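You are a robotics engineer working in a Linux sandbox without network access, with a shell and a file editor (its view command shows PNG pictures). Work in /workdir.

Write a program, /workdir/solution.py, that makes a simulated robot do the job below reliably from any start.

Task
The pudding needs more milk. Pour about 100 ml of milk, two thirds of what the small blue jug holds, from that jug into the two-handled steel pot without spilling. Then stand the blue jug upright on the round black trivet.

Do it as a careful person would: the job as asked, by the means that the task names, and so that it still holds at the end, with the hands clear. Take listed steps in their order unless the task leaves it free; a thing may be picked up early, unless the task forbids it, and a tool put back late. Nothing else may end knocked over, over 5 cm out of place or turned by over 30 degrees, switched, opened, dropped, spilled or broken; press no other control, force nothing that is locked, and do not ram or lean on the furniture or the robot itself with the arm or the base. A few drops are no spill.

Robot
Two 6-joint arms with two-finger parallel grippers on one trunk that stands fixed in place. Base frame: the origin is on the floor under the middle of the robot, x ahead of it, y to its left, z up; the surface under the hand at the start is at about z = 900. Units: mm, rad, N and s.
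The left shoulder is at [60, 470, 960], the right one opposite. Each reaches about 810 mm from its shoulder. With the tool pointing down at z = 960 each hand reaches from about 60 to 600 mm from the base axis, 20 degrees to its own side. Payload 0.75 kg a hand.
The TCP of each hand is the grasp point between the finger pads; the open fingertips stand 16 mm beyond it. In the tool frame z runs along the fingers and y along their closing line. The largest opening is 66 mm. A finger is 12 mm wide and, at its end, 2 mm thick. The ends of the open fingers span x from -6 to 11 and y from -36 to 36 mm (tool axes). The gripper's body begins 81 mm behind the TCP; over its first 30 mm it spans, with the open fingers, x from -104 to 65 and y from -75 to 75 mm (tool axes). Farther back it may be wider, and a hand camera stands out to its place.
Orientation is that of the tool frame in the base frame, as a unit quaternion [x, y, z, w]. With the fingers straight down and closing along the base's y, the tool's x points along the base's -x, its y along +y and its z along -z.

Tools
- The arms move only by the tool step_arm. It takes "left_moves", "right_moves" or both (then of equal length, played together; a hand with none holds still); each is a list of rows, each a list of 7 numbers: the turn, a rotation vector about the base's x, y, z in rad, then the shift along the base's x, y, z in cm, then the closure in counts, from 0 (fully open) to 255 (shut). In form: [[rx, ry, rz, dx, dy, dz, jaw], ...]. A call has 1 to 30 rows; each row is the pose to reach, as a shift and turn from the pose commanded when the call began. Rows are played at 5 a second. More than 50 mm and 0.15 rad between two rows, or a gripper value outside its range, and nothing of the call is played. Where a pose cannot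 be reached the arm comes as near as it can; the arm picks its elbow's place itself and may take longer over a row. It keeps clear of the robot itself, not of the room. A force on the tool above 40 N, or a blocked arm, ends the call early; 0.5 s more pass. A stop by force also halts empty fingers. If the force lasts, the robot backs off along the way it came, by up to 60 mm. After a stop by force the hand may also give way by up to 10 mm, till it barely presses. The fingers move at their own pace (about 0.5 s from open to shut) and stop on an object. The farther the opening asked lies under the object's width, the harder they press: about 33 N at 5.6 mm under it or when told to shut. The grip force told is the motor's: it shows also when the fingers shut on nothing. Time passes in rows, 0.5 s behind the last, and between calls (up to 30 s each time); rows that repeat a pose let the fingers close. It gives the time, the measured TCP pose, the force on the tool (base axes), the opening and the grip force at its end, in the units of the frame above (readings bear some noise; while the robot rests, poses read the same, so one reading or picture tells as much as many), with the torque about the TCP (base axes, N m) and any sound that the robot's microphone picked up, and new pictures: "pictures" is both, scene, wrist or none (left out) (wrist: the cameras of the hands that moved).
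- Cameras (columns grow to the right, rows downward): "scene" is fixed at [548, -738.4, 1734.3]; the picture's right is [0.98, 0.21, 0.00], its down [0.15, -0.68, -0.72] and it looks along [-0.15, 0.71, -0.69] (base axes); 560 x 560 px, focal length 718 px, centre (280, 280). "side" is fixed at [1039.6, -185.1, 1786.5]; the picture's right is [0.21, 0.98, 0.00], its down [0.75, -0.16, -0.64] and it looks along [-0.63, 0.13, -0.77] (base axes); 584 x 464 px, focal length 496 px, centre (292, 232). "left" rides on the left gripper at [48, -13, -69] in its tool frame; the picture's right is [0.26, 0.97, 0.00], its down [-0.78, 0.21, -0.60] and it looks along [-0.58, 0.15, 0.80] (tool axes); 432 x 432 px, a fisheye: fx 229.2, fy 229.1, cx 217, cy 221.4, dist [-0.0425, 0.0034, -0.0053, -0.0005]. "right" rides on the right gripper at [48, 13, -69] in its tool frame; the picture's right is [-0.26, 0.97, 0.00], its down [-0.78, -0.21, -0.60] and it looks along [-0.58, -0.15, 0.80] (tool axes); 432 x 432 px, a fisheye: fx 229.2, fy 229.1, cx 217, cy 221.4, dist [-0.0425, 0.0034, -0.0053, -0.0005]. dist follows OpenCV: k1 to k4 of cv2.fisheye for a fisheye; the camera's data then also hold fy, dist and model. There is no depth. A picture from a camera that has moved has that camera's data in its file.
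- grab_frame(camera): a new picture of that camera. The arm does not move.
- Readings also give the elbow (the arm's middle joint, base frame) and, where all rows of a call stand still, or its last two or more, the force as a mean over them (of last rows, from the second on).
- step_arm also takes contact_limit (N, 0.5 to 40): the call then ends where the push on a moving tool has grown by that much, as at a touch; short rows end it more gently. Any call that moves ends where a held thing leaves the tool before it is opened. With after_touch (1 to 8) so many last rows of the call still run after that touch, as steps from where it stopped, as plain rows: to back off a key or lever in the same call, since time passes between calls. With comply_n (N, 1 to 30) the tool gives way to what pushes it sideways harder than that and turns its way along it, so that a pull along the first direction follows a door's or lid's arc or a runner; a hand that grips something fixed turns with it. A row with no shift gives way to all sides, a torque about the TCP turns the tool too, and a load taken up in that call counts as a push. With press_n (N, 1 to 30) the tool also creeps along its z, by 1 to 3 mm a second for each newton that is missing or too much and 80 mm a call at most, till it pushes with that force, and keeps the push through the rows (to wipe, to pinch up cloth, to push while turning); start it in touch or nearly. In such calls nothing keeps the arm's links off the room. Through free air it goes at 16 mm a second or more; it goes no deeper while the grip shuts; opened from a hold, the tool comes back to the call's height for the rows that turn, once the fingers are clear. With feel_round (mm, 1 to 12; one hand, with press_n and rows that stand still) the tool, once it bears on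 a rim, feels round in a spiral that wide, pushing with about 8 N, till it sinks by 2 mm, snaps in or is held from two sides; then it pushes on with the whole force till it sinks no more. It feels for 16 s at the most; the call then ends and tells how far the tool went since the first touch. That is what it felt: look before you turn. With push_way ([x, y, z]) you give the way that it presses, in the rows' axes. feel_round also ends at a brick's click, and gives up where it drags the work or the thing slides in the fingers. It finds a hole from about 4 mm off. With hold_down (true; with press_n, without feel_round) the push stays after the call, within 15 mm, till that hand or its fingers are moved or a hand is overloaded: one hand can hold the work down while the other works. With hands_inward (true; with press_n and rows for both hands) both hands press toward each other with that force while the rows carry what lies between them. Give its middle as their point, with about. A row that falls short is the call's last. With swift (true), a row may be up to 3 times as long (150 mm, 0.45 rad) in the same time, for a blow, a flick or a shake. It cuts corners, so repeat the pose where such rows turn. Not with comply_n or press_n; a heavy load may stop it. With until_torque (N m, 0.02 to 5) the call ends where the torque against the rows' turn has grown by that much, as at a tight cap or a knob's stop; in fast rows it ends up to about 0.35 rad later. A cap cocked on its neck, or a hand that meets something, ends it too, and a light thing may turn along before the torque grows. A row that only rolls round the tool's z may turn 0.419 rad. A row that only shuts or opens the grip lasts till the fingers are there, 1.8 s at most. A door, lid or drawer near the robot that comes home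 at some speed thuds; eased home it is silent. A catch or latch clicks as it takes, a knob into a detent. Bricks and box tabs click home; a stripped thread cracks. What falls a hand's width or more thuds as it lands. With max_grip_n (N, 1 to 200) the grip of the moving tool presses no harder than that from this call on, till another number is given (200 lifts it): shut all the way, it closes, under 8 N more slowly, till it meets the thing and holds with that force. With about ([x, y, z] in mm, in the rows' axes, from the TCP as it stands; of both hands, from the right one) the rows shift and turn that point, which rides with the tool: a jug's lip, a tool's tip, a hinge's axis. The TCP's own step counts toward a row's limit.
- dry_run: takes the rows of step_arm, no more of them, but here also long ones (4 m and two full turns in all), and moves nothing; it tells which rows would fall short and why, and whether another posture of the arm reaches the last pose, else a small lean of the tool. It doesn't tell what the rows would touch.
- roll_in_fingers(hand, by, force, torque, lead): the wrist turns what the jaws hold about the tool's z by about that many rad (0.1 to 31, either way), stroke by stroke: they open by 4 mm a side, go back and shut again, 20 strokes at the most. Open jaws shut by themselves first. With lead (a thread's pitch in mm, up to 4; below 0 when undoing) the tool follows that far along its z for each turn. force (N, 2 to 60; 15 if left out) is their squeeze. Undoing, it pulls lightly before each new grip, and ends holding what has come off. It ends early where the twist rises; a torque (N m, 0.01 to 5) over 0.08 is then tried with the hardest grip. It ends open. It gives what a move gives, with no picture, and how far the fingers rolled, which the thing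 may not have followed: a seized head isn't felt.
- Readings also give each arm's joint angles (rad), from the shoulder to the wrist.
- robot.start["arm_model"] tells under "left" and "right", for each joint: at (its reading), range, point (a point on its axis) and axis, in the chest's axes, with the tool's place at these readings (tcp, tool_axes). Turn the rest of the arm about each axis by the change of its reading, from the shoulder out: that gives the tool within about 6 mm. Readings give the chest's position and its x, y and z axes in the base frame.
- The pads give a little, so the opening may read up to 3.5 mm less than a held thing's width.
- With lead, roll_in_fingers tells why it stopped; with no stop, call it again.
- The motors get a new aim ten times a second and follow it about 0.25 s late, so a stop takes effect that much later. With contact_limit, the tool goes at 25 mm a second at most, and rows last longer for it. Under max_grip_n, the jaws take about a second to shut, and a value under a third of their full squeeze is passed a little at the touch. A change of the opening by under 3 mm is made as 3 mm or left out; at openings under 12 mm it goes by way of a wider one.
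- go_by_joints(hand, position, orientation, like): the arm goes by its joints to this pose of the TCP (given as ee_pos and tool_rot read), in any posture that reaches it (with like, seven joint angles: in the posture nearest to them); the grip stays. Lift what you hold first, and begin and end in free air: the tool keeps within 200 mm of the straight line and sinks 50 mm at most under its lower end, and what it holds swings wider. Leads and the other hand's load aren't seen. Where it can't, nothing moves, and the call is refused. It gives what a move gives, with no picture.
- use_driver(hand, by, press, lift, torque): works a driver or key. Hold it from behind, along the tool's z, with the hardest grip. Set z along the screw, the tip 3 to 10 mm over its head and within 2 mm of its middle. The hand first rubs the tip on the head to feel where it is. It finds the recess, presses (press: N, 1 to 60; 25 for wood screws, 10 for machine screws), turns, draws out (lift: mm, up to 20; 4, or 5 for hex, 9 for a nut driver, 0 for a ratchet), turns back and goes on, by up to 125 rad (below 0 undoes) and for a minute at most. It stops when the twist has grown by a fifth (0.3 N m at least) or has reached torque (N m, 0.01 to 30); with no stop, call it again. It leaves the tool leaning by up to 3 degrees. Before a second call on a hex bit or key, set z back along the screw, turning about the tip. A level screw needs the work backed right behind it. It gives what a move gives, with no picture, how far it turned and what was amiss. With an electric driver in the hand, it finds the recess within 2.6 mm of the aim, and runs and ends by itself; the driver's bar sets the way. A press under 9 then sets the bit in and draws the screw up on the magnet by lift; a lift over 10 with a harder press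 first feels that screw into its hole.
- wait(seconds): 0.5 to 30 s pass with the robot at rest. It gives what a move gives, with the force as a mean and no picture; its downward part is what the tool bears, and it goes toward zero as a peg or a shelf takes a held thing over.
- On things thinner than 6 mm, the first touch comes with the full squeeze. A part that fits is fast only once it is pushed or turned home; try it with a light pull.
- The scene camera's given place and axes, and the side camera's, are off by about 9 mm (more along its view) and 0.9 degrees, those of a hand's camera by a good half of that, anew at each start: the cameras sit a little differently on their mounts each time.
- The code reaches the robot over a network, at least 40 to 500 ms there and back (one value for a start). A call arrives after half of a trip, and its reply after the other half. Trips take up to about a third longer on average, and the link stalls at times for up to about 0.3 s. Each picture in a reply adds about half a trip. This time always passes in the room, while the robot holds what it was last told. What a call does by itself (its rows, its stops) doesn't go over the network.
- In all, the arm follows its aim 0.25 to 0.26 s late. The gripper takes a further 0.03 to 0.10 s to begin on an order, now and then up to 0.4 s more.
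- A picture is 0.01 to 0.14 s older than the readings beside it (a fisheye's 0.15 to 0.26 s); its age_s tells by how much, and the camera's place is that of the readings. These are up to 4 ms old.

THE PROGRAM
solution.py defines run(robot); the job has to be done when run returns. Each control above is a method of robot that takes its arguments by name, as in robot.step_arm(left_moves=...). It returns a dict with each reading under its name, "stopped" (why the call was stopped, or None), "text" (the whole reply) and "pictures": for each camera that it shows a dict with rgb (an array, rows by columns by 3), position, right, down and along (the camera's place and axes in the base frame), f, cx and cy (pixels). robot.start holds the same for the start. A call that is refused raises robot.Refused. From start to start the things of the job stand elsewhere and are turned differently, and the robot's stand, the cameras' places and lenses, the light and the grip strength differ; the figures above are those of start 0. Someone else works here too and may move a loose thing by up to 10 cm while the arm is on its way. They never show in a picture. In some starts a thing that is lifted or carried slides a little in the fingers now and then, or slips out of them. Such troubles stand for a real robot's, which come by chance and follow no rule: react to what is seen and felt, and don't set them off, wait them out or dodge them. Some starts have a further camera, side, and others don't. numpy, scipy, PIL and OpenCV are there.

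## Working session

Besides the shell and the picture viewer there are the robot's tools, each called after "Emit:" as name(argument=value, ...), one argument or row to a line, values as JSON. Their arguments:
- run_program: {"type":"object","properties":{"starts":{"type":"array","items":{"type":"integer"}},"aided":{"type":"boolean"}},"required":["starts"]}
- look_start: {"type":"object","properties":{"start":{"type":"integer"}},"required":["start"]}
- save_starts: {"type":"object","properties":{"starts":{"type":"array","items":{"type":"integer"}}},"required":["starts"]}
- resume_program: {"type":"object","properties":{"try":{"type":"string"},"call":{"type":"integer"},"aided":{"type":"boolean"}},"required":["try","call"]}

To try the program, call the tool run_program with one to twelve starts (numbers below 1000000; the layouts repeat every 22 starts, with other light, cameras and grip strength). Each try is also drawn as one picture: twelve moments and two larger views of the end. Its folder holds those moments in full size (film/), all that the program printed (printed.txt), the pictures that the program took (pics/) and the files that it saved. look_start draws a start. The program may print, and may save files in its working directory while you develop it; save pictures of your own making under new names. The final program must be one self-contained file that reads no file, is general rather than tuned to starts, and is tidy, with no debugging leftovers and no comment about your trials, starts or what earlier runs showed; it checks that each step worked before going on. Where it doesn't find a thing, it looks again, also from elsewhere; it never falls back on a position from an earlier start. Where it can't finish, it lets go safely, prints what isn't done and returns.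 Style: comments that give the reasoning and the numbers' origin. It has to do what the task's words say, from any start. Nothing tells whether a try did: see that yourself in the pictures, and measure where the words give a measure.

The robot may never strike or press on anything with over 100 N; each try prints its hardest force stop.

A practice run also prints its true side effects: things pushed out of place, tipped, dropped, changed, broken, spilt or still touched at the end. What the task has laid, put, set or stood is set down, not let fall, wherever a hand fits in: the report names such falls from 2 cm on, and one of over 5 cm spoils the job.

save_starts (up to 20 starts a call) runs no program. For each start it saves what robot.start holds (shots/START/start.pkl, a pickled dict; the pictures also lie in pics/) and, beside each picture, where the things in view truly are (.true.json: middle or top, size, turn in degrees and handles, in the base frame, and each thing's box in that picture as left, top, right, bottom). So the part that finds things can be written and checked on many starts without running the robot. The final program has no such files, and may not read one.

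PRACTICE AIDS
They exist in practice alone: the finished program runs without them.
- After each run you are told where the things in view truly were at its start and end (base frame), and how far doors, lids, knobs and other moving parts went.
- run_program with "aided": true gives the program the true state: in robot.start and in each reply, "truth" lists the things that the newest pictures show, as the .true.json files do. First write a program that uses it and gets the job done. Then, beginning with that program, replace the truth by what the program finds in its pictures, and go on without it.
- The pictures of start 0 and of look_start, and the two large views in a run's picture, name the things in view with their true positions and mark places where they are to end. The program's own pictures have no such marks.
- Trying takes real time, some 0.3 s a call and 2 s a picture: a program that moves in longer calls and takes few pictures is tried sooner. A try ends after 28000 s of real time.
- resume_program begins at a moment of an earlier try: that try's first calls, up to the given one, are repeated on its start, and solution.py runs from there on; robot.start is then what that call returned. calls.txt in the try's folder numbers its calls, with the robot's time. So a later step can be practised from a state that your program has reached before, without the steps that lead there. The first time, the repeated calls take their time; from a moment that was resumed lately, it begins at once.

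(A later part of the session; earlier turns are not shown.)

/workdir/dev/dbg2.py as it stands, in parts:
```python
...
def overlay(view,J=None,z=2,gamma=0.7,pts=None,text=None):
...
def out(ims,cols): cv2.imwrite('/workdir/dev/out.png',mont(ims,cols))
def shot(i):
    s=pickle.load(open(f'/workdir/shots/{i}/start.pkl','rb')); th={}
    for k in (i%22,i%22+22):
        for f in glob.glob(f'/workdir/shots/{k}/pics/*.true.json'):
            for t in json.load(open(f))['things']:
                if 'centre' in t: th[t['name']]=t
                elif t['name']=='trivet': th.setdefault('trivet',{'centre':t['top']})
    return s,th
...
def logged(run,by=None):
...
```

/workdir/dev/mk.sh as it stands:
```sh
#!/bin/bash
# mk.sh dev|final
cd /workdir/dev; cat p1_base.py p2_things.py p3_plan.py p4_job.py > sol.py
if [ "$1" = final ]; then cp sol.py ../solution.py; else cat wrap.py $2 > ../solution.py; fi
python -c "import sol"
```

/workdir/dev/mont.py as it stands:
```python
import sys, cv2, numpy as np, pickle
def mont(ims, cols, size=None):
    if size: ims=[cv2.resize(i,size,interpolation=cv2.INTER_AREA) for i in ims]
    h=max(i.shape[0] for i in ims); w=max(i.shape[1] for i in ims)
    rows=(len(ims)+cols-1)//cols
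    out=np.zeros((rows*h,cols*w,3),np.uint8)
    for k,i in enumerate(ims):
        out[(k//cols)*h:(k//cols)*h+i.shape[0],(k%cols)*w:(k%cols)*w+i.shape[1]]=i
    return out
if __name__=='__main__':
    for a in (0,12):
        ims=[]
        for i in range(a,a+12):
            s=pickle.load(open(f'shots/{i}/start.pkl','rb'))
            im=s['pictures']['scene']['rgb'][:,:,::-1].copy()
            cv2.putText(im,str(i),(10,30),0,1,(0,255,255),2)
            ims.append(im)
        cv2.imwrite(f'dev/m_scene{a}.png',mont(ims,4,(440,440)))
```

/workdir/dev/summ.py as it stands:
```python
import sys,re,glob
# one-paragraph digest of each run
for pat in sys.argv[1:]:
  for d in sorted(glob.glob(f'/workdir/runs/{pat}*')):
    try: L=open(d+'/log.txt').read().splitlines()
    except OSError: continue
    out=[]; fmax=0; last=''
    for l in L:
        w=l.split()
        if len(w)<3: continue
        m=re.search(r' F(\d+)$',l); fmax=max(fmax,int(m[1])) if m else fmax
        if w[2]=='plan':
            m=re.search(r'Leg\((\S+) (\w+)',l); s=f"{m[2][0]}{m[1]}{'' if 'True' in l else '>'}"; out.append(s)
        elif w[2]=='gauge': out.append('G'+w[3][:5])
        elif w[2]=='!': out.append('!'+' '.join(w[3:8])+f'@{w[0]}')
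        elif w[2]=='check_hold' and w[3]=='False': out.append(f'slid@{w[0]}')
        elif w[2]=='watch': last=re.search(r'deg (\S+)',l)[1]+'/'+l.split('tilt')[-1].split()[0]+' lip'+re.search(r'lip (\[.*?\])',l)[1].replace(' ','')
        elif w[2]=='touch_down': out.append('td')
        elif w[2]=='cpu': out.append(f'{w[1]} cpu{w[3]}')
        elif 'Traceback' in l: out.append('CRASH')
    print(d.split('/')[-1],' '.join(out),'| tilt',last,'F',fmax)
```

Emit:
run_program(
  starts=[111,113,114,118],
)

```text
start 111: the program ran to its end; ended at 297 s after 188 calls; force stops 0; side effects: none; picture: runs/019_start111/film.png
truly, at the start (base frame, mm): milk jug middle [326.0, 171.0, 950.0], turned 116.0 degrees; steel pot middle [530.0, -70.0, 951.0], turned -90.0 degrees; trivet top [582.0, 215.0, 918.0], turned 109.0 degrees; ramekin middle [597.0, -525.0, 932.0], turned -53.0 degrees; ramekin middle [597.0, -395.0, 932.0], turned -90.0 degrees; trivet middle [582.0, 215.0, 909.0], turned 109.0 degrees; ramekin middle [597.0, -655.0, 932.0], turned -16.0 degrees; wooden tray middle [662.0, -525.0, 931.0], turned -90.0 degrees
truly, at the end (base frame, mm): milk jug middle [595.0, 218.0, 968.0], turned -3.0 degrees; steel pot middle [530.0, -70.0, 951.0], turned -90.0 degrees; trivet top [582.0, 215.0, 918.0], turned 109.0 degrees; ramekin middle [597.0, -525.0, 932.0], turned -53.0 degrees; ramekin middle [597.0, -395.0, 932.0], turned -90.0 degrees; ramekin middle [597.0, -655.0, 932.0], turned -16.0 degrees
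truly, parts that move: top baking drawer unit drawer slides from 0 (shut) to 470 (open) mm: 0 at the start, 0 to 0 on the way, 0 at the end; oven temperature dial turns from 0 (shut) to 260 (open) degrees: 0 at the start, 0 to 0 on the way, 0 at the end; front right knob turns from 0 (shut) to 160 (open) degrees: 0 at the start, 0 to 0 on the way, 0 at the end; second baking drawer unit drawer slides from 0 (shut) to 470 (open) mm: 0 at the start, 0 to 0 on the way, 0 at the end; kitchen scale tare button slides from 0 (shut) to 2 (open) mm: -0 at the start, -0 to -0 on the way, -0 at the end; back right knob turns from 0 (shut) to 160 (open) degrees: 0 at the start, 0 to 0 on the way, 0 at the end
Done: about 98 of 100 ml are poured.
Done: the jug stands on the trivet.

start 113: the program ran to its end; ended at 352 s after 261 calls; force stops 0; side effects: none; picture: runs/019_start113/film.png
truly, at the start (base frame, mm): milk jug middle [287.0, 252.0, 950.0], turned 76.0 degrees; steel pot middle [524.0, -60.0, 951.0], turned 94.0 degrees; trivet top [550.0, 282.0, 918.0], turned 115.0 degrees; ramekin middle [597.0, -475.0, 932.0], turned -53.0 degrees; trivet middle [550.0, 282.0, 909.0], turned 115.0 degrees; ramekin middle [597.0, -345.0, 932.0], turned -90.0 degrees; ramekin middle [597.0, -605.0, 932.0], turned -16.0 degrees; wooden tray middle [662.0, -475.0, 931.0], turned -90.0 degrees
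truly, at the end (base frame, mm): milk jug middle [538.0, 284.0, 968.0], turned 134.0 degrees; steel pot middle [524.0, -60.0, 951.0], turned 94.0 degrees; trivet top [550.0, 282.0, 918.0], turned 115.0 degrees; ramekin middle [597.0, -475.0, 932.0], turned -53.0 degrees; trivet middle [550.0, 282.0, 909.0], turned 115.0 degrees; ramekin middle [597.0, -345.0, 932.0], turned -90.0 degrees; ramekin middle [597.0, -605.0, 932.0], turned -16.0 degrees; oven temperature dial middle [535.0, 531.0, 808.0], turned to 0.0 degrees (shut 0.0, open 260.0); front right knob middle [643.0, 617.0, 921.0], turned to 0.0 degrees (shut 0.0, open 160.0)
truly, parts that move: oven temperature dial turns from 0 (shut) to 260 (open) degrees: 0 at the start, 0 to 0 on the way, 0 at the end; front right knob turns from 0 (shut) to 160 (open) degrees: 0 at the start, 0 to 0 on the way, 0 at the end; top baking drawer unit drawer slides from 0 (shut) to 470 (open) mm: 0 at the start, 0 to 0 on the way, 0 at the end; second baking drawer unit drawer slides from 0 (shut) to 470 (open) mm: 0 at the start, 0 to 0 on the way, 0 at the end; kitchen scale tare button slides from 0 (shut) to 2 (open) mm: -0 at the start, -0 to -0 on the way, -0 at the end; back right knob turns from 0 (shut) to 160 (open) degrees: 0 at the start, 0 to 0 on the way, 0 at the end; back left knob turns from 0 (shut) to 160 (open) degrees: 0 at the start, 0 to 0 on the way, 0 at the end
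Done: about 99 of 100 ml are poured.
Done: the jug stands on the trivet.

start 114: the program ran to its end; ended at 304 s after 200 calls; force stops 0; side effects: none; picture: runs/019_start114/film.png
truly, at the start (base frame, mm): milk jug middle [322.0, 145.0, 950.0], turned -103.0 degrees; steel pot middle [530.0, -70.0, 951.0], turned -90.0 degrees; trivet top [560.0, 246.0, 918.0], turned -158.0 degrees; ramekin middle [597.0, -525.0, 932.0], turned -53.0 degrees; ramekin middle [597.0, -395.0, 932.0], turned -90.0 degrees; trivet middle [560.0, 246.0, 909.0], turned -158.0 degrees; ramekin middle [597.0, -655.0, 932.0], turned -16.0 degrees; wooden tray middle [662.0, -525.0, 931.0], turned -90.0 degrees
truly, at the end (base frame, mm): milk jug middle [574.0, 241.0, 968.0], turned -13.0 degrees; steel pot middle [530.0, -70.0, 951.0], turned -90.0 degrees; trivet top [560.0, 246.0, 918.0], turned -158.0 degrees; ramekin middle [597.0, -525.0, 932.0], turned -53.0 degrees; ramekin middle [597.0, -395.0, 932.0], turned -90.0 degrees; trivet middle [560.0, 246.0, 909.0], turned -158.0 degrees; oven temperature dial middle [535.0, 481.0, 808.0], turned to 0.0 degrees (shut 0.0, open 260.0); ramekin middle [597.0, -655.0, 932.0], turned -16.0 degrees; front right knob middle [643.0, 567.0, 921.0], turned to 0.0 degrees (shut 0.0, open 160.0); back right knob middle [643.0, 620.0, 921.0], turned to 0.0 degrees (shut 0.0, open 160.0)
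truly, parts that move: top baking drawer unit drawer slides from 0 (shut) to 470 (open) mm: 0 at the start, 0 to 0 on the way, 0 at the end; oven temperature dial turns from 0 (shut) to 260 (open) degrees: 0 at the start, 0 to 0 on the way, 0 at the end; front right knob turns from 0 (shut) to 160 (open) degrees: 0 at the start, 0 to 0 on the way, 0 at the end; back right knob turns from 0 (shut) to 160 (open) degrees: 0 at the start, 0 to 0 on the way, 0 at the end; second baking drawer unit drawer slides from 0 (shut) to 470 (open) mm: 0 at the start, 0 to 0 on the way, 0 at the end; kitchen scale tare button slides from 0 (shut) to 2 (open) mm: -0 at the start, -0 to -0 on the way, -0 at the end; back left knob turns from 0 (shut) to 160 (open) degrees: 0 at the start, 0 to 0 on the way, 0 at the end
Done: about 102 of 100 ml are poured.
Done: the jug stands on the trivet.

start 118: the program ran to its end; ended at 284 s after 183 calls; force stops 0; side effects: none; picture: runs/019_start118/film.png
truly, at the start (base frame, mm): milk jug middle [295.0, -27.0, 950.0], turned 177.0 degrees; steel pot middle [530.0, -120.0, 951.0], turned -90.0 degrees; trivet top [550.0, 195.0, 918.0], turned 18.0 degrees; ramekin middle [597.0, -445.0, 932.0], turned -90.0 degrees; ramekin middle [597.0, -575.0, 932.0], turned -53.0 degrees; front right knob middle [643.0, 517.0, 921.0], turned to 0.0 degrees (shut 0.0, open 160.0); oven temperature dial middle [535.0, 431.0, 808.0], turned to 0.0 degrees (shut 0.0, open 260.0); back right knob middle [643.0, 570.0, 921.0], turned to 0.0 degrees (shut 0.0, open 160.0); ramekin middle [597.0, -705.0, 932.0], turned -16.0 degrees; back left knob middle [643.0, 623.0, 921.0], turned to 0.0 degrees (shut 0.0, open 160.0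); trivet middle [550.0, 195.0, 909.0], turned 18.0 degrees; wooden tray middle [662.0, -575.0, 931.0], turned -90.0 degrees
truly, at the end (base frame, mm): milk jug middle [557.0, 187.0, 968.0], turned -34.0 degrees; steel pot middle [530.0, -120.0, 951.0], turned -90.0 degrees; trivet top [550.0, 195.0, 918.0], turned 18.0 degrees; ramekin middle [597.0, -445.0, 932.0], turned -90.0 degrees; ramekin middle [597.0, -575.0, 932.0], turned -53.0 degrees; front right knob middle [643.0, 517.0, 921.0], turned to 0.0 degrees (shut 0.0, open 160.0); oven temperature dial middle [535.0, 431.0, 808.0], turned to 0.0 degrees (shut 0.0, open 260.0); back right knob middle [643.0, 570.0, 921.0], turned to 0.0 degrees (shut 0.0, open 160.0)
truly, parts that move: front right knob turns from 0 (shut) to 160 (open) degrees: 0 at the start, 0 to 0 on the way, 0 at the end; oven temperature dial turns from 0 (shut) to 260 (open) degrees: 0 at the start, 0 to 0 on the way, 0 at the end; back right knob turns from 0 (shut) to 160 (open) degrees: 0 at the start, 0 to 0 on the way, 0 at the end; back left knob turns from 0 (shut) to 160 (open) degrees: 0 at the start, 0 to 0 on the way, 0 at the end; top baking drawer unit drawer slides from 0 (shut) to 470 (open) mm: 0 at the start, 0 to 0 on the way, 0 at the end; kitchen scale tare button slides from 0 (shut) to 2 (open) mm: -0 at the start, -0 to -0 on the way, -0 at the end; second baking drawer unit drawer slides from 0 (shut) to 470 (open) mm: 0 at the start, 0 to 0 on the way, 0 at the end; front left knob turns from 0 (shut) to 160 (open) degrees: 0 at the start, 0 to 0 on the way, 0 at the end
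Done: about 101 of 100 ml are poured.
Done: the jug stands on the trivet.
```

View /workdir/runs/019_start111/film.png

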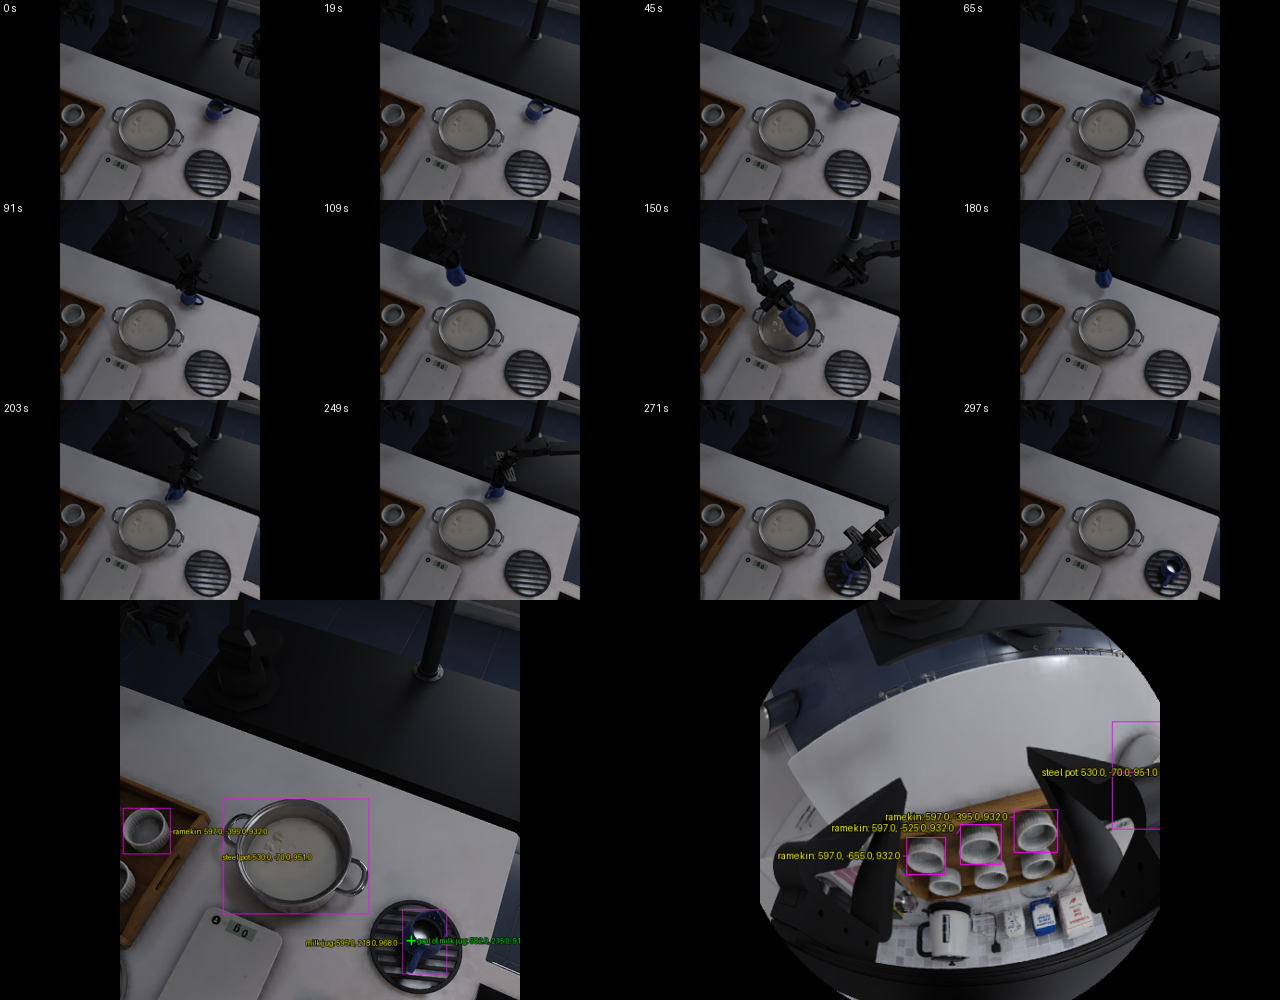

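```bash
ls /workdir/runs/019_start111 /workdir/runs/019_start111/film; ls /workdir/runs/019_start111/pics | wc -l; tail -5 /workdir/runs/019_start111/calls.txt; cat /workdir/dev/dbg2.py
```

```text
/workdir/runs/019_start111:
calls.txt
film
film.png
pics
printed.txt
solution.py

/workdir/runs/019_start111/film:
00_0s.png
01_19s.png
02_45s.png
03_65s.png
04_91s.png
05_109s.png
06_150s.png
07_180s.png
08_203s.png
09_249s.png
10_271s.png
11_297s.png
154
184 289.5 s step_arm
185 291.6 s step_arm
186 291.8 s grab_frame
187 292.1 s grab_frame
188 297.0 s step_arm
import pickle, sys, glob, json
sys.path.insert(0,'/workdir/dev')
from sol import *
from mont import mont
np.set_printoptions(suppress=True,precision=2,linewidth=170)
deg=np.degrees
def truth(r,name):
    t=[t for t in r.get('truth',[]) if t['name']==name and 'centre' in t]; return t[0] if t else None
def true_jug(j):
    R=rz(np.radians(j['yaw']+180)); return frame(R,np.array([*j['centre'][:2],j['foot_top_z'][0]])+R[:,0]*18.4)
def show(M): return f"{M[:3,3].round(1)} {np.degrees(Rotation.from_matrix(M[:3,:3]).as_rotvec()).round(1)}"
def overlay(view,J=None,z=2,gamma=0.7,pts=None,text=None):
    im=(255*(view.rgb[:,:,::-1]/255.)**gamma).astype('uint8'); im=cv2.resize(im,None,fx=z,fy=z,interpolation=cv2.INTER_CUBIC)
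    if J is not None:
        X,_=JUG.outline(view.within(J))
        for u in view.within(J).project(X): cv2.circle(im,tuple(np.round((u+.5)*z-.5).astype(int)),1 if z>2 else 0,(0,255,255),-1)
    if pts is not None:
        for u in view.project(np.asarray(pts).reshape(-1,3)): cv2.circle(im,tuple(np.round((u+.5)*z-.5).astype(int)),1 if z>1 else 0,(0,0,255),-1)
    if text is not None: cv2.putText(im,str(text),(5,22),0,0.7,(0,255,255),2)
    return im
def out(ims,cols): cv2.imwrite('/workdir/dev/out.png',mont(ims,cols))
def shot(i):
    s=pickle.load(open(f'/workdir/shots/{i}/start.pkl','rb')); th={}
    for k in (i%22,i%22+22):
        for f in glob.glob(f'/workdir/shots/{k}/pics/*.true.json'):
            for t in json.load(open(f))['things']:
                if 'centre' in t: th[t['name']]=t
                elif t['name']=='trivet': th.setdefault('trivet',{'centre':t['top']})
    return s,th
def hview(pic,r,cam,m=None):
    m=shifted(nominal_mount(cam),[4,0,-7]) if m is None else m; v=View(pic,m); v=v.without(finger_mask(v,r[cam+'_gripper_width'])); return v.at(forward(np.delete(r[cam+'_joint angles'],2),cam)@m)
def shot_view(s,cam):
    return hview(s['pictures'][cam],s,cam) if cam in ('left','right') else View(s['pictures'][cam])
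def circle(P,r,n=90): return apply(P,r*level(np.linspace(0,2*np.pi,n)))

def logged(run,by=None):
    L=pickle.load(open(f'/workdir/runs/{run}/log.pkl','rb')); res=[]
    for i,(k,a,r) in enumerate(L):
        if 'view' in r and (by is None or r.get('by') in by):
            pose,mount,op=r['view']; v=View(r['pictures'][a['camera']],mount)
            x,y=np.moveaxis((np.indices(v.free.shape)[::-1].T.swapaxes(0,1)-v.c)/v.f,-1,0)
            res.append((i,v.without(finger_mask(v,op)|(np.hypot(x,y)>1)|(y>0.63)).at(pose),r))
    return res
```

```bash
cd /workdir/dev; cat > h_noside.py <<'E'
def HOOK(R):
    R.start=dict(R.start); R.start['pictures']={k:v for k,v in R.start['pictures'].items() if k!='side'}
E
./mk.sh dev h_noside.py; python - <<'E'
from dbg2 import *
for i in range(22):
    s,th=shot(i); p=s['pictures']['scene']
    print(i,np.round(p['position']),[ (n,th[n]['centre'][:2],th[n].get('yaw')) for n in ('milk jug','steel pot','trivet')])
E
```

```text
0 [ 548. -738. 1734.] [('milk jug', [365.0, 111.0], 125.0), ('steel pot', [580.0, -70.0], -90.0), ('trivet', [584.0, 285.0], 0.0)]
1 [ 856. -693. 1585.] [('milk jug', [326.0, 171.0], 116.0), ('steel pot', [530.0, -70.0], -90.0), ('trivet', [582.0, 215.0], 109.0)]
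2 [ 433.  794. 1592.] [('milk jug', [345.0, -11.0], 92.0), ('steel pot', [530.0, -120.0], -90.0), ('trivet', [561.0, 206.0], 91.0)]
3 [ 920.  -78. 1859.] [('milk jug', [287.0, 252.0], 76.0), ('steel pot', [524.0, -60.0], 94.0), ('trivet', [550.0, 282.0], 115.0)]
4 [1007. -964. 1738.] [('milk jug', [322.0, 145.0], -103.0), ('steel pot', [530.0, -70.0], -90.0), ('trivet', [560.0, 246.0], -158.0)]
5 [ 380. 1082. 1754.] [('milk jug', [436.0, 242.0], -88.0), ('steel pot', [517.0, -31.0], -81.0), ('trivet', [594.0, 324.0], -78.0)]
6 [ 745. -885. 2034.] [('milk jug', [294.0, 162.0], -118.0), ('steel pot', [530.0, -70.0], -90.0), ('trivet', [619.0, 235.0], 104.0)]
7 [ 856. -410. 1878.] [('milk jug', [445.0, 123.0], -103.0), ('steel pot', [580.0, -120.0], -90.0), ('trivet', [665.0, 193.0], None)]
8 [ 839.  592. 1626.] [('milk jug', [295.0, -27.0], 177.0), ('steel pot', [530.0, -120.0], -90.0), ('trivet', [550.0, 195.0], 18.0)]
9 [ 297. -799. 1656.] [('milk jug', [415.0, 203.0], -129.0), ('steel pot', [528.0, -51.0], -90.0), ('trivet', [619.0, 268.0], 6.0)]
10 [ 871. -264. 1893.] [('milk jug', [340.0, 128.0], -122.0), ('steel pot', [530.0, -20.0], -90.0), ('trivet', [578.0, 297.0], -59.0)]
11 [ 944. -243. 1767.] [('milk jug', [299.0, 29.0], -82.0), ('steel pot', [528.0, -118.0], 95.0), ('trivet', [544.0, 201.0], -12.0)]
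12 [ 969. -314. 1785.] [('milk jug', [377.0, 150.0], -86.0), ('steel pot', [532.0, -85.0], 89.0), ('trivet', [605.0, 209.0], -94.0)]
13 [ 977. -620. 2116.] [('milk jug', [404.0, 173.0], -144.0), ('steel pot', [580.0, -70.0], -90.0), ('trivet', [642.0, 197.0], None)]
14 [ 792. -682. 1576.] [('milk jug', [345.0, 129.0], -84.0), ('steel pot', [530.0, -120.0], -90.0), ('trivet', [556.0, 227.0], -90.0)]
15 [ 412. -725. 1766.] [('milk jug', [370.0, 233.0], -103.0), ('steel pot', [530.0, -20.0], -90.0), ('trivet', [598.0, 275.0], 97.0)]
16 [   4. -645. 1731.] [('milk jug', [306.0, 164.0], -72.0), ('steel pot', [522.0, -106.0], -89.0), ('trivet', [512.0, 241.0], -101.0)]
17 [ 811. -687. 1644.] [('milk jug', [353.0, 198.0], 34.0), ('steel pot', [530.0, -70.0], -90.0), ('trivet', [591.0, 221.0], -61.0)]
18 [ 515. -765. 1729.] [('milk jug', [370.0, 75.0], -128.0), ('steel pot', [580.0, -20.0], -90.0), ('trivet', [657.0, 282.0], None)]
19 [-269.  369. 1644.] [('milk jug', [289.0, 269.0], 85.0), ('steel pot', [530.0, -70.0], -90.0), ('trivet', [537.0, 268.0], -102.0)]
20 [ 820. -478. 1799.] [('milk jug', [366.0, 143.0], 130.0), ('steel pot', [530.0, -120.0], -90.0), ('trivet', [596.0, 197.0], None)]
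21 [1000. -930. 1814.] [('milk jug', [342.0, 76.0], -74.0), ('steel pot', [530.0, -70.0], -90.0), ('trivet', [588.0, 245.0], None)]
```

Emit:
run_program(
  starts=[10,12,15,17,19,20],
  aided=true,
)

```text
start 10: the program ran to its end; ended at 161 s after 87 calls; force stops 0; side effects: none; picture: runs/020_start10/film.png
truly, at the start (base frame, mm): milk jug middle [340.0, 128.0, 950.0], turned -122.0 degrees; steel pot middle [530.0, -20.0, 951.0], turned -90.0 degrees; trivet top [578.0, 297.0, 918.0], turned -59.0 degrees; ramekin middle [597.0, -475.0, 932.0], turned -53.0 degrees; ramekin middle [597.0, -345.0, 932.0], turned -90.0 degrees; ramekin middle [597.0, -605.0, 932.0], turned -16.0 degrees; trivet middle [578.0, 297.0, 909.0], turned -59.0 degrees; wooden tray middle [662.0, -475.0, 931.0], turned -90.0 degrees
truly, at the end (base frame, mm): milk jug middle [594.0, 291.0, 968.0], turned -34.0 degrees; steel pot middle [530.0, -20.0, 951.0], turned -90.0 degrees; trivet top [578.0, 297.0, 918.0], turned -59.0 degrees; ramekin middle [597.0, -475.0, 932.0], turned -53.0 degrees; ramekin middle [597.0, -345.0, 932.0], turned -90.0 degrees; ramekin middle [597.0, -605.0, 932.0], turned -16.0 degrees; trivet middle [578.0, 297.0, 909.0], turned -59.0 degrees; oven temperature dial middle [535.0, 531.0, 808.0], turned to 0.0 degrees (shut 0.0, open 260.0); front right knob middle [643.0, 617.0, 921.0], turned to 0.0 degrees (shut 0.0, open 160.0); wooden tray middle [662.0, -475.0, 931.0], turned -90.0 degrees
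truly, parts that move: top baking drawer unit drawer slides from 0 (shut) to 470 (open) mm: 0 at the start, 0 to 0 on the way, 0 at the end; oven temperature dial turns from 0 (shut) to 260 (open) degrees: 0 at the start, 0 to 0 on the way, 0 at the end; front right knob turns from 0 (shut) to 160 (open) degrees: 0 at the start, 0 to 0 on the way, 0 at the end; second baking drawer unit drawer slides from 0 (shut) to 470 (open) mm: 0 at the start, 0 to 0 on the way, 0 at the end; kitchen scale tare button slides from 0 (shut) to 2 (open) mm: -0 at the start, -0 to -0 on the way, -0 at the end; back right knob turns from 0 (shut) to 160 (open) degrees: 0 at the start, 0 to 0 on the way, 0 at the end; back left knob turns from 0 (shut) to 160 (open) degrees: 0 at the start, 0 to 0 on the way, 0 at the end
Done: about 95 of 100 ml are poured.
Done: the jug stands on the trivet.

start 12: the program ran to its end; ended at 433 s after 289 calls; force stops 0; side effects: none; picture: runs/020_start12/film.png
truly, at the start (base frame, mm): milk jug middle [377.0, 150.0, 950.0], turned -86.0 degrees; steel pot middle [532.0, -85.0, 951.0], turned 89.0 degrees; trivet top [605.0, 209.0, 918.0], turned -94.0 degrees; ramekin middle [597.0, -445.0, 932.0], turned -90.0 degrees; ramekin middle [597.0, -575.0, 932.0], turned -53.0 degrees; trivet middle [605.0, 209.0, 909.0], turned -94.0 degrees; ramekin middle [597.0, -705.0, 932.0], turned -16.0 degrees; wooden tray middle [662.0, -575.0, 931.0], turned -90.0 degrees
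truly, at the end (base frame, mm): milk jug middle [607.0, 213.0, 968.0], turned -8.0 degrees; steel pot middle [532.0, -85.0, 951.0], turned 89.0 degrees; trivet top [605.0, 209.0, 918.0], turned -94.0 degrees; ramekin middle [597.0, -445.0, 932.0], turned -90.0 degrees; ramekin middle [597.0, -575.0, 932.0], turned -53.0 degrees; front right knob middle [643.0, 517.0, 921.0], turned to 0.0 degrees (shut 0.0, open 160.0); back right knob middle [643.0, 570.0, 921.0], turned to 0.0 degrees (shut 0.0, open 160.0); oven temperature dial middle [535.0, 431.0, 808.0], turned to 0.0 degrees (shut 0.0, open 260.0)
truly, parts that move: top baking drawer unit drawer slides from 0 (shut) to 470 (open) mm: 0 at the start, 0 to 0 on the way, 0 at the end; oven temperature dial turns from 0 (shut) to 260 (open) degrees: 0 at the start, 0 to 0 on the way, 0 at the end; front right knob turns from 0 (shut) to 160 (open) degrees: 0 at the start, 0 to 0 on the way, 0 at the end; back right knob turns from 0 (shut) to 160 (open) degrees: 0 at the start, 0 to 0 on the way, 0 at the end; back left knob turns from 0 (shut) to 160 (open) degrees: 0 at the start, 0 to 0 on the way, 0 at the end; second baking drawer unit drawer slides from 0 (shut) to 470 (open) mm: 0 at the start, 0 to 0 on the way, 0 at the end; kitchen scale tare button slides from 0 (shut) to 2 (open) mm: -0 at the start, -0 to -0 on the way, -0 at the end; front left knob turns from 0 (shut) to 160 (open) degrees: 0 at the start, 0 to 0 on the way, 0 at the end
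Hitch: the idle hand cannot make out the jug.
Done: about 96 of 100 ml are poured.
Done: the jug stands on the trivet.

start 15: the program ran to its end; ended at 186 s after 95 calls; force stops 0; side effects: none; picture: runs/020_start15/film.png
truly, at the start (base frame, mm): milk jug middle [370.0, 233.0, 950.0], turned -103.0 degrees; steel pot middle [530.0, -20.0, 951.0], turned -90.0 degrees; trivet top [598.0, 275.0, 918.0], turned 97.0 degrees; ramekin middle [597.0, -475.0, 932.0], turned -53.0 degrees; ramekin middle [597.0, -345.0, 932.0], turned -90.0 degrees; ramekin middle [597.0, -605.0, 932.0], turned -16.0 degrees; wooden tray middle [662.0, -475.0, 931.0], turned -90.0 degrees; trivet middle [598.0, 275.0, 909.0], turned 97.0 degrees
truly, at the end (base frame, mm): milk jug middle [599.0, 265.0, 968.0], turned -29.0 degrees; steel pot middle [530.0, -20.0, 951.0], turned -90.0 degrees; trivet top [598.0, 275.0, 918.0], turned 97.0 degrees; ramekin middle [597.0, -475.0, 932.0], turned -53.0 degrees; ramekin middle [597.0, -345.0, 932.0], turned -90.0 degrees; ramekin middle [597.0, -605.0, 932.0], turned -16.0 degrees; oven temperature dial middle [535.0, 531.0, 808.0], turned to 0.0 degrees (shut 0.0, open 260.0); trivet middle [598.0, 275.0, 909.0], turned 97.0 degrees; wooden tray middle [662.0, -475.0, 931.0], turned -90.0 degrees; front right knob middle [643.0, 617.0, 921.0], turned to 0.0 degrees (shut 0.0, open 160.0)
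truly, parts that move: oven temperature dial turns from 0 (shut) to 260 (open) degrees: 0 at the start, 0 to 0 on the way, 0 at the end; top baking drawer unit drawer slides from 0 (shut) to 470 (open) mm: 0 at the start, 0 to 0 on the way, 0 at the end; front right knob turns from 0 (shut) to 160 (open) degrees: 0 at the start, 0 to 0 on the way, 0 at the end; second baking drawer unit drawer slides from 0 (shut) to 470 (open) mm: 0 at the start, 0 to 0 on the way, 0 at the end; kitchen scale tare button slides from 0 (shut) to 2 (open) mm: -0 at the start, -0 to -0 on the way, -0 at the end; back right knob turns from 0 (shut) to 160 (open) degrees: 0 at the start, 0 to 0 on the way, 0 at the end; back left knob turns from 0 (shut) to 160 (open) degrees: 0 at the start, 0 to 0 on the way, 0 at the end
Done: about 100 of 100 ml are poured.
Done: the jug stands on the trivet.

start 17: the program ran to its end; ended at 397 s after 248 calls; force stops 0; side effects: none; picture: runs/020_start17/film.png
truly, at the start (base frame, mm): milk jug middle [353.0, 198.0, 950.0], turned 34.0 degrees; steel pot middle [530.0, -70.0, 951.0], turned -90.0 degrees; trivet top [591.0, 221.0, 918.0], turned -61.0 degrees; ramekin middle [597.0, -525.0, 932.0], turned -53.0 degrees; ramekin middle [597.0, -395.0, 932.0], turned -90.0 degrees; ramekin middle [597.0, -655.0, 932.0], turned -16.0 degrees; trivet middle [591.0, 221.0, 909.0], turned -61.0 degrees; wooden tray middle [662.0, -525.0, 931.0], turned -90.0 degrees
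truly, at the end (base frame, mm): milk jug middle [591.0, 205.0, 968.0], turned -31.0 degrees; steel pot middle [530.0, -70.0, 951.0], turned -90.0 degrees; trivet top [591.0, 221.0, 918.0], turned -61.0 degrees; ramekin middle [597.0, -525.0, 932.0], turned -53.0 degrees; ramekin middle [597.0, -395.0, 932.0], turned -90.0 degrees; front right knob middle [643.0, 567.0, 921.0], turned to 0.0 degrees (shut 0.0, open 160.0); wooden tray middle [662.0, -525.0, 931.0], turned -90.0 degrees; back right knob middle [643.0, 620.0, 921.0], turned to 0.0 degrees (shut 0.0, open 160.0)
truly, parts that move: top baking drawer unit drawer slides from 0 (shut) to 470 (open) mm: 0 at the start, 0 to 0 on the way, 0 at the end; oven temperature dial turns from 0 (shut) to 260 (open) degrees: 0 at the start, 0 to 0 on the way, 0 at the end; front right knob turns from 0 (shut) to 160 (open) degrees: 0 at the start, 0 to 0 on the way, 0 at the end; back right knob turns from 0 (shut) to 160 (open) degrees: 0 at the start, 0 to 0 on the way, 0 at the end; second baking drawer unit drawer slides from 0 (shut) to 470 (open) mm: 0 at the start, 0 to 0 on the way, 0 at the end; kitchen scale tare button slides from 0 (shut) to 2 (open) mm: -0 at the start, -0 to -0 on the way, -0 at the end; back left knob turns from 0 (shut) to 160 (open) degrees: 0 at the start, 0 to 0 on the way, 0 at the end; front left knob turns from 0 (shut) to 160 (open) degrees: 0 at the start, 0 to 0 on the way, 0 at the end
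Done: about 99 of 100 ml are poured.
Done: the jug stands on the trivet.

start 19: the program ran to its end; ended at 350 s after 188 calls; force stops 0; side effects: none; picture: runs/020_start19/film.png
truly, at the start (base frame, mm): milk jug middle [289.0, 269.0, 950.0], turned 85.0 degrees; steel pot middle [530.0, -70.0, 951.0], turned -90.0 degrees; trivet top [537.0, 268.0, 918.0], turned -102.0 degrees; ramekin middle [597.0, -525.0, 932.0], turned -53.0 degrees; ramekin middle [597.0, -395.0, 932.0], turned -90.0 degrees; trivet middle [537.0, 268.0, 909.0], turned -102.0 degrees; ramekin middle [597.0, -655.0, 932.0], turned -16.0 degrees; wooden tray middle [662.0, -525.0, 931.0], turned -90.0 degrees
truly, at the end (base frame, mm): milk jug middle [536.0, 257.0, 968.0], turned -48.0 degrees; steel pot middle [530.0, -70.0, 951.0], turned -90.0 degrees; trivet top [537.0, 268.0, 918.0], turned -102.0 degrees; ramekin middle [597.0, -525.0, 932.0], turned -53.0 degrees; ramekin middle [597.0, -395.0, 932.0], turned -90.0 degrees; trivet middle [537.0, 268.0, 909.0], turned -102.0 degrees; ramekin middle [597.0, -655.0, 932.0], turned -16.0 degrees
truly, parts that move: oven temperature dial turns from 0 (shut) to 260 (open) degrees: 0 at the start, 0 to 0 on the way, 0 at the end; front right knob turns from 0 (shut) to 160 (open) degrees: 0 at the start, 0 to 0 on the way, 0 at the end; back right knob turns from 0 (shut) to 160 (open) degrees: 0 at the start, 0 to 0 on the way, 0 at the end; top baking drawer unit drawer slides from 0 (shut) to 470 (open) mm: 0 at the start, 0 to 0 on the way, 0 at the end; second baking drawer unit drawer slides from 0 (shut) to 470 (open) mm: 0 at the start, 0 to 0 on the way, 0 at the end; kitchen scale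 tare button slides from 0 (shut) to 2 (open) mm: -0 at the start, -0 to -0 on the way, -0 at the end
Done: about 99 of 100 ml are poured.
Done: the jug stands on the trivet.

start 20: the program ran to its end; ended at 313 s after 186 calls; force stops 0; side effects: none; picture: runs/020_start20/film.png
truly, at the start (base frame, mm): milk jug middle [366.0, 143.0, 950.0], turned 130.0 degrees; steel pot middle [530.0, -120.0, 951.0], turned -90.0 degrees; trivet top [596.0, 197.0, 918.0], turned 156.0 degrees; ramekin middle [597.0, -445.0, 932.0], turned -90.0 degrees; ramekin middle [597.0, -575.0, 932.0], turned -53.0 degrees; front right knob middle [643.0, 517.0, 921.0], turned to 0.0 degrees (shut 0.0, open 160.0); oven temperature dial middle [535.0, 431.0, 808.0], turned to 0.0 degrees (shut 0.0, open 260.0); back right knob middle [643.0, 570.0, 921.0], turned to 0.0 degrees (shut 0.0, open 160.0); back left knob middle [643.0, 623.0, 921.0], turned to 0.0 degrees (shut 0.0, open 160.0); ramekin middle [597.0, -705.0, 932.0], turned -16.0 degrees; wooden tray middle [662.0, -575.0, 931.0], turned -90.0 degrees
truly, at the end (base frame, mm): milk jug middle [599.0, 184.0, 968.0], turned -37.0 degrees; steel pot middle [530.0, -120.0, 951.0], turned -90.0 degrees; trivet top [596.0, 197.0, 918.0], turned 156.0 degrees; ramekin middle [597.0, -445.0, 932.0], turned -90.0 degrees; ramekin middle [597.0, -575.0, 932.0], turned -53.0 degrees; front right knob middle [643.0, 517.0, 921.0], turned to 0.0 degrees (shut 0.0, open 160.0); back right knob middle [643.0, 570.0, 921.0], turned to 0.0 degrees (shut 0.0, open 160.0)
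truly, parts that move: front right knob turns from 0 (shut) to 160 (open) degrees: 0 at the start, 0 to 0 on the way, 0 at the end; oven temperature dial turns from 0 (shut) to 260 (open) degrees: 0 at the start, 0 to 0 on the way, 0 at the end; back right knob turns from 0 (shut) to 160 (open) degrees: 0 at the start, 0 to 0 on the way, 0 at the end; back left knob turns from 0 (shut) to 160 (open) degrees: 0 at the start, 0 to 0 on the way, 0 at the end; top baking drawer unit drawer slides from 0 (shut) to 470 (open) mm: 0 at the start, 0 to 0 on the way, 0 at the end; second baking drawer unit drawer slides from 0 (shut) to 470 (open) mm: 0 at the start, 0 to 0 on the way, 0 at the end; kitchen scale tare button slides from 0 (shut) to 2 (open) mm: -0 at the start, -0 to -0 on the way, -0 at the end; front left knob turns from 0 (shut) to 160 (open) degrees: 0 at the start, 0 to 0 on the way, 0 at the end
Done: about 99 of 100 ml are poured.
Done: the jug stands on the trivet.
```

```bash
cd /workdir/dev; python summ.py 020; grep -n -B12 -A8 '! watch' ../runs/020_start12/log.txt | cut -c1-230
```

```text
020_start10 G150.0 l14 l8 l15 td G55.20 161s cpu10 | tilt 72.7/73 lip[-31.31.71.] F 27
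020_start12 G153.0 l14> l11> td r20 r20 !watch the idle hand cannot@98 r20 r12> td G57.10 l-3 l4 slid@187 td l-4 l3 slid@230 td l-1 l6 td 433s cpu33 | tilt 72.0/72 lip[-11.-12.61.] F 33
020_start15 G151.8 l11 l11 l9 td G52.25 G51.62 186s cpu10 | tilt 75.4/74 lip[-38.35.72.] F 27
020_start17 G150.6 l-1 l19> td r19> r19> td r20 r20 r19> td G51.98 l4 l9 td 397s cpu26 | tilt 72.6/73 lip[-11.-13.65.] F 28
020_start19 G150.4 l20> l20> td r19 r20 r19> td G51.75 l12 l15 td 350s cpu22 | tilt 72.8/73 lip[-0.-8.73.] F 29
020_start20 G150.0 l19> l20> td r19 r19 r18> td G50.85 l-1 l6 td 313s cpu20 | tilt 74.0/73 lip[-16.-7.69.] F 27
111-94 148s refind_jug ([ 573.    41.5 1011.5] [  49.    36.9 -100.9], 0.698) 
112-94 148s fit_jug ([ 574.2   39.9 1011.4] [  49.4   35.1 -101.3], 0.980) 
113-94 148s plumb [ 4.24 -1.89 -4.36] 
114-94 148s find_pot [ 512.  -62. 1001.] 
115-94 148s watch 0.992 deg 56.8 lip [-10.  -7.  65.] askew [ 5.26  5.67 -5.46] [0.09 0.14 3.1 ] mid [ 554.  -22. 1085.] yaw 65 tilt 56.8 | true [556.0, -14.0, 1087.0] yaw 73.0 tilt 60 F23
116-96 151s refind_jug ([ 573.2   45.6 1028.4] [ 58.   41.5 -97.8], 0.740) 
117-96 151s fit_jug ([ 574.4   44.8 1027.9] [ 58.   40.9 -99. ], 0.949) 
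118-96 151s plumb [ 4.27 -1.53 -4.3 ] 
119-96 151s find_pot [ 512.  -62. 1001.] 
120-96 151s watch 1.148 deg 65.8 lip [-14.  -5.  59.] askew [ 6.59  5.08 -5.48] [0.09 0.14 3.1 ] mid [ 549.  -24. 1090.] yaw 63 tilt 65.8 | true [552.0, -16.0, 1097.0] yaw 78.0 tilt 69 F21
121-98 153s refind_jug ([ 573.    51.9 1043.2] [ 59.5  56.4 -95.3], 0.417) 
122-98 153s fit_jug ([ 573.7   48.7 1041.8] [ 59.3  52.3 -95.7], 0.529) 
123:98 153s   ! watch the idle hand cannot make out the jug
124-106 178s fit_jug ([ 393.6 -178.8 1041.4] [  15.8    8.3 -112.1], 0.963) 
125-106 178s check_hold True grasp [ -4.1 -25.6  86.9] [173.7 -16.7 -25.1] open 4.2 askew [0.28 3.18 0.  ] [0.09 0.14 3.1 ] mid [ 392. -175. 1090.] yaw 67 tilt 12.3 | true [394.0, -183.0, 1085.0] yaw 67.0 tilt 12 F22
126-107 178s refind_jug ([ 386. -182. 1035.] [  11.1    9.3 -113.6], 0.830) 
127-107 178s find_pot [ 534.  -80. 1001.] 
128-107 178s find_trivet [606. 210. 918.] 
129-107 178s survey True pot [ 534.  -80. 1001.] trivet [606. 210. 918.] | [[532.0, -85.0, 951.0], [605.0, 209.0, 909.0]]
130-107 178s plan (Leg(20 right [ -4.1 -25.6  86.9] [173.7 -16.7 -25.1] to [ 527.31  -79.29 1094.44   -2.02    1.26]), True) 
131-109 180s fit_jug ([ 395.8 -181.3 1039.3] [  15.5    8.3 -113.8], 0.963) 
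```

```bash
cd /workdir/dev; grep -E " watch |plumb|face" ../runs/020_start12/log.txt | cut -c1-210; cat > t22.py <<'E'
from dbg2 import *
run=sys.argv[1]; ims=[]
want=[int(a) for a in sys.argv[2:]]
for i,v,r in logged(run,by=('watch',)):
    if want and i not in want: continue
    ims.append(overlay(v,None,z=1.3,text=i))
out(ims,3)
E
python t22.py 020_start12 90 94 96 98 | tail -3
```

```text
2 4s face None left [ 303.8  205.7 1084.5] [ 81.2 134.  -10.5] ease 124
6 13s face None right [ 286.5 -178.7 1159.7] [-86.1 130.2  10.9] ease 89
7 13s plumb [-3.51  0.73 -2.25] 
88 139s face None left [ 355.    22.9 1144. ] [122.  -57.2  99.8] ease 33
89 139s plumb [ 4.33 -0.97 -3.74] 
89 139s watch 0.653 deg 37.4 lip [-52. -39.  94.] askew [ 5.14  6.87 -1.97] [0.09 0.14 3.1 ] mid [ 512.  -50. 1089.] yaw 61 tilt 37.9 | true [517.0, -48.0, 1086.0] yaw 66.0 tilt 40 F20
92 145s plumb [ 4.3  -2.03 -3.98] 
92 145s watch 0.886 deg 50.8 lip [-12.  -6.  84.] askew [ 5.5   5.95 -4.45] [0.09 0.14 3.1 ] mid [ 551.  -18. 1097.] yaw 67 tilt 50.8 | true [554.0, -14.0, 1094.0] yaw 73.0 tilt 53 F16
94 148s plumb [ 4.24 -1.89 -4.36] 
94 148s watch 0.992 deg 56.8 lip [-10.  -7.  65.] askew [ 5.26  5.67 -5.46] [0.09 0.14 3.1 ] mid [ 554.  -22. 1085.] yaw 65 tilt 56.8 | true [556.0, -14.0, 1087.0] yaw 73.0 tilt 60 F23
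96 151s plumb [ 4.27 -1.53 -4.3 ] 
96 151s watch 1.148 deg 65.8 lip [-14.  -5.  59.] askew [ 6.59  5.08 -5.48] [0.09 0.14 3.1 ] mid [ 549.  -24. 1090.] yaw 63 tilt 65.8 | true [552.0, -16.0, 1097.0] yaw 78.0 tilt 69 F21
98 153s   ! watch the idle hand cannot make out the jug
114 195s face None left [ 440.1   88.2 1144.1] [ 95.8 -79.5  84.1] ease 29
115 195s plumb [ 5.64 -7.34 -3.05] 
115 195s watch 0.696 deg 39.9 lip [-46. -42.  94.] askew [ 0.7   2.45 -1.55] [0.09 0.14 3.1 ] mid [ 518.  -54. 1093.] yaw 66 tilt 39.9 | true [520.0, -52.0, 1088.0] yaw 65.0 tilt 40 F20
117 198s plumb [ 5.62 -7.08 -3.06] 
117 198s watch 0.875 deg 50.1 lip [-13.  -6.  82.] askew [ 1.32  1.84 -2.81] [0.09 0.14 3.1 ] mid [ 551.  -19. 1094.] yaw 65 tilt 50.1 | true [550.0, -14.0, 1088.0] yaw 64.0 tilt 49 F19
119 202s plumb [ 5.64 -6.88 -2.88] 
119 202s watch 1.011 deg 57.9 lip [-7. -8. 62.] askew [ 2.23  0.51 -3.71] [0.09 0.14 3.1 ] mid [ 556.  -22. 1084.] yaw 65 tilt 57.9 | true [556.0, -16.0, 1081.0] yaw 64.0 tilt 57 F24
121 205s plumb [ 5.62 -6.84 -2.75] 
121 205s watch 1.139 deg 65.3 lip [-12.  -8.  61.] askew [ 2.94  0.05 -4.15] [0.09 0.14 3.1 ] mid [ 551.  -26. 1091.] yaw 64 tilt 65.3 | true [552.0, -18.0, 1092.0] yaw 65.0 tilt 65 F23
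123 207s plumb [ 5.62 -6.83 -2.74] 
123 207s watch 1.232 deg 70.6 lip [-11. -10.  62.] askew [ 1.7  -0.82 -4.38] [0.09 0.14 3.1 ] mid [ 550.  -31. 1099.] yaw 69 tilt 70.6 | true [551.0, -23.0, 1102.0] yaw 67.0 tilt 70 F21
125 209s plumb [ 5.64 -6.76 -2.7 ] 
125 209s watch 1.259 deg 72.1 lip [-11. -12.  61.] askew [ 0.49 -1.15 -4.57] [0.09 0.14 3.1 ] mid [ 550.  -33. 1100.] yaw 69 tilt 72.1 | true [552.0, -25.0, 1104.0] yaw 63.0 tilt 72 F3
127 215s plumb [ 5.62 -6.72 -2.66] 
127 215s watch 1.257 deg 72.0 lip [-11. -12.  61.] askew [ 0.73 -0.97 -4.43] [0.09 0.14 3.1 ] mid [ 550.  -33. 1099.] yaw 68 tilt 72.0 | true [551.0, -25.0, 1102.0] yaw 63.0 tilt 72 F2
165 277s face None right [ 304.8  -64.5 1107.3] [-99.7 132.5  10. ] ease 24
```

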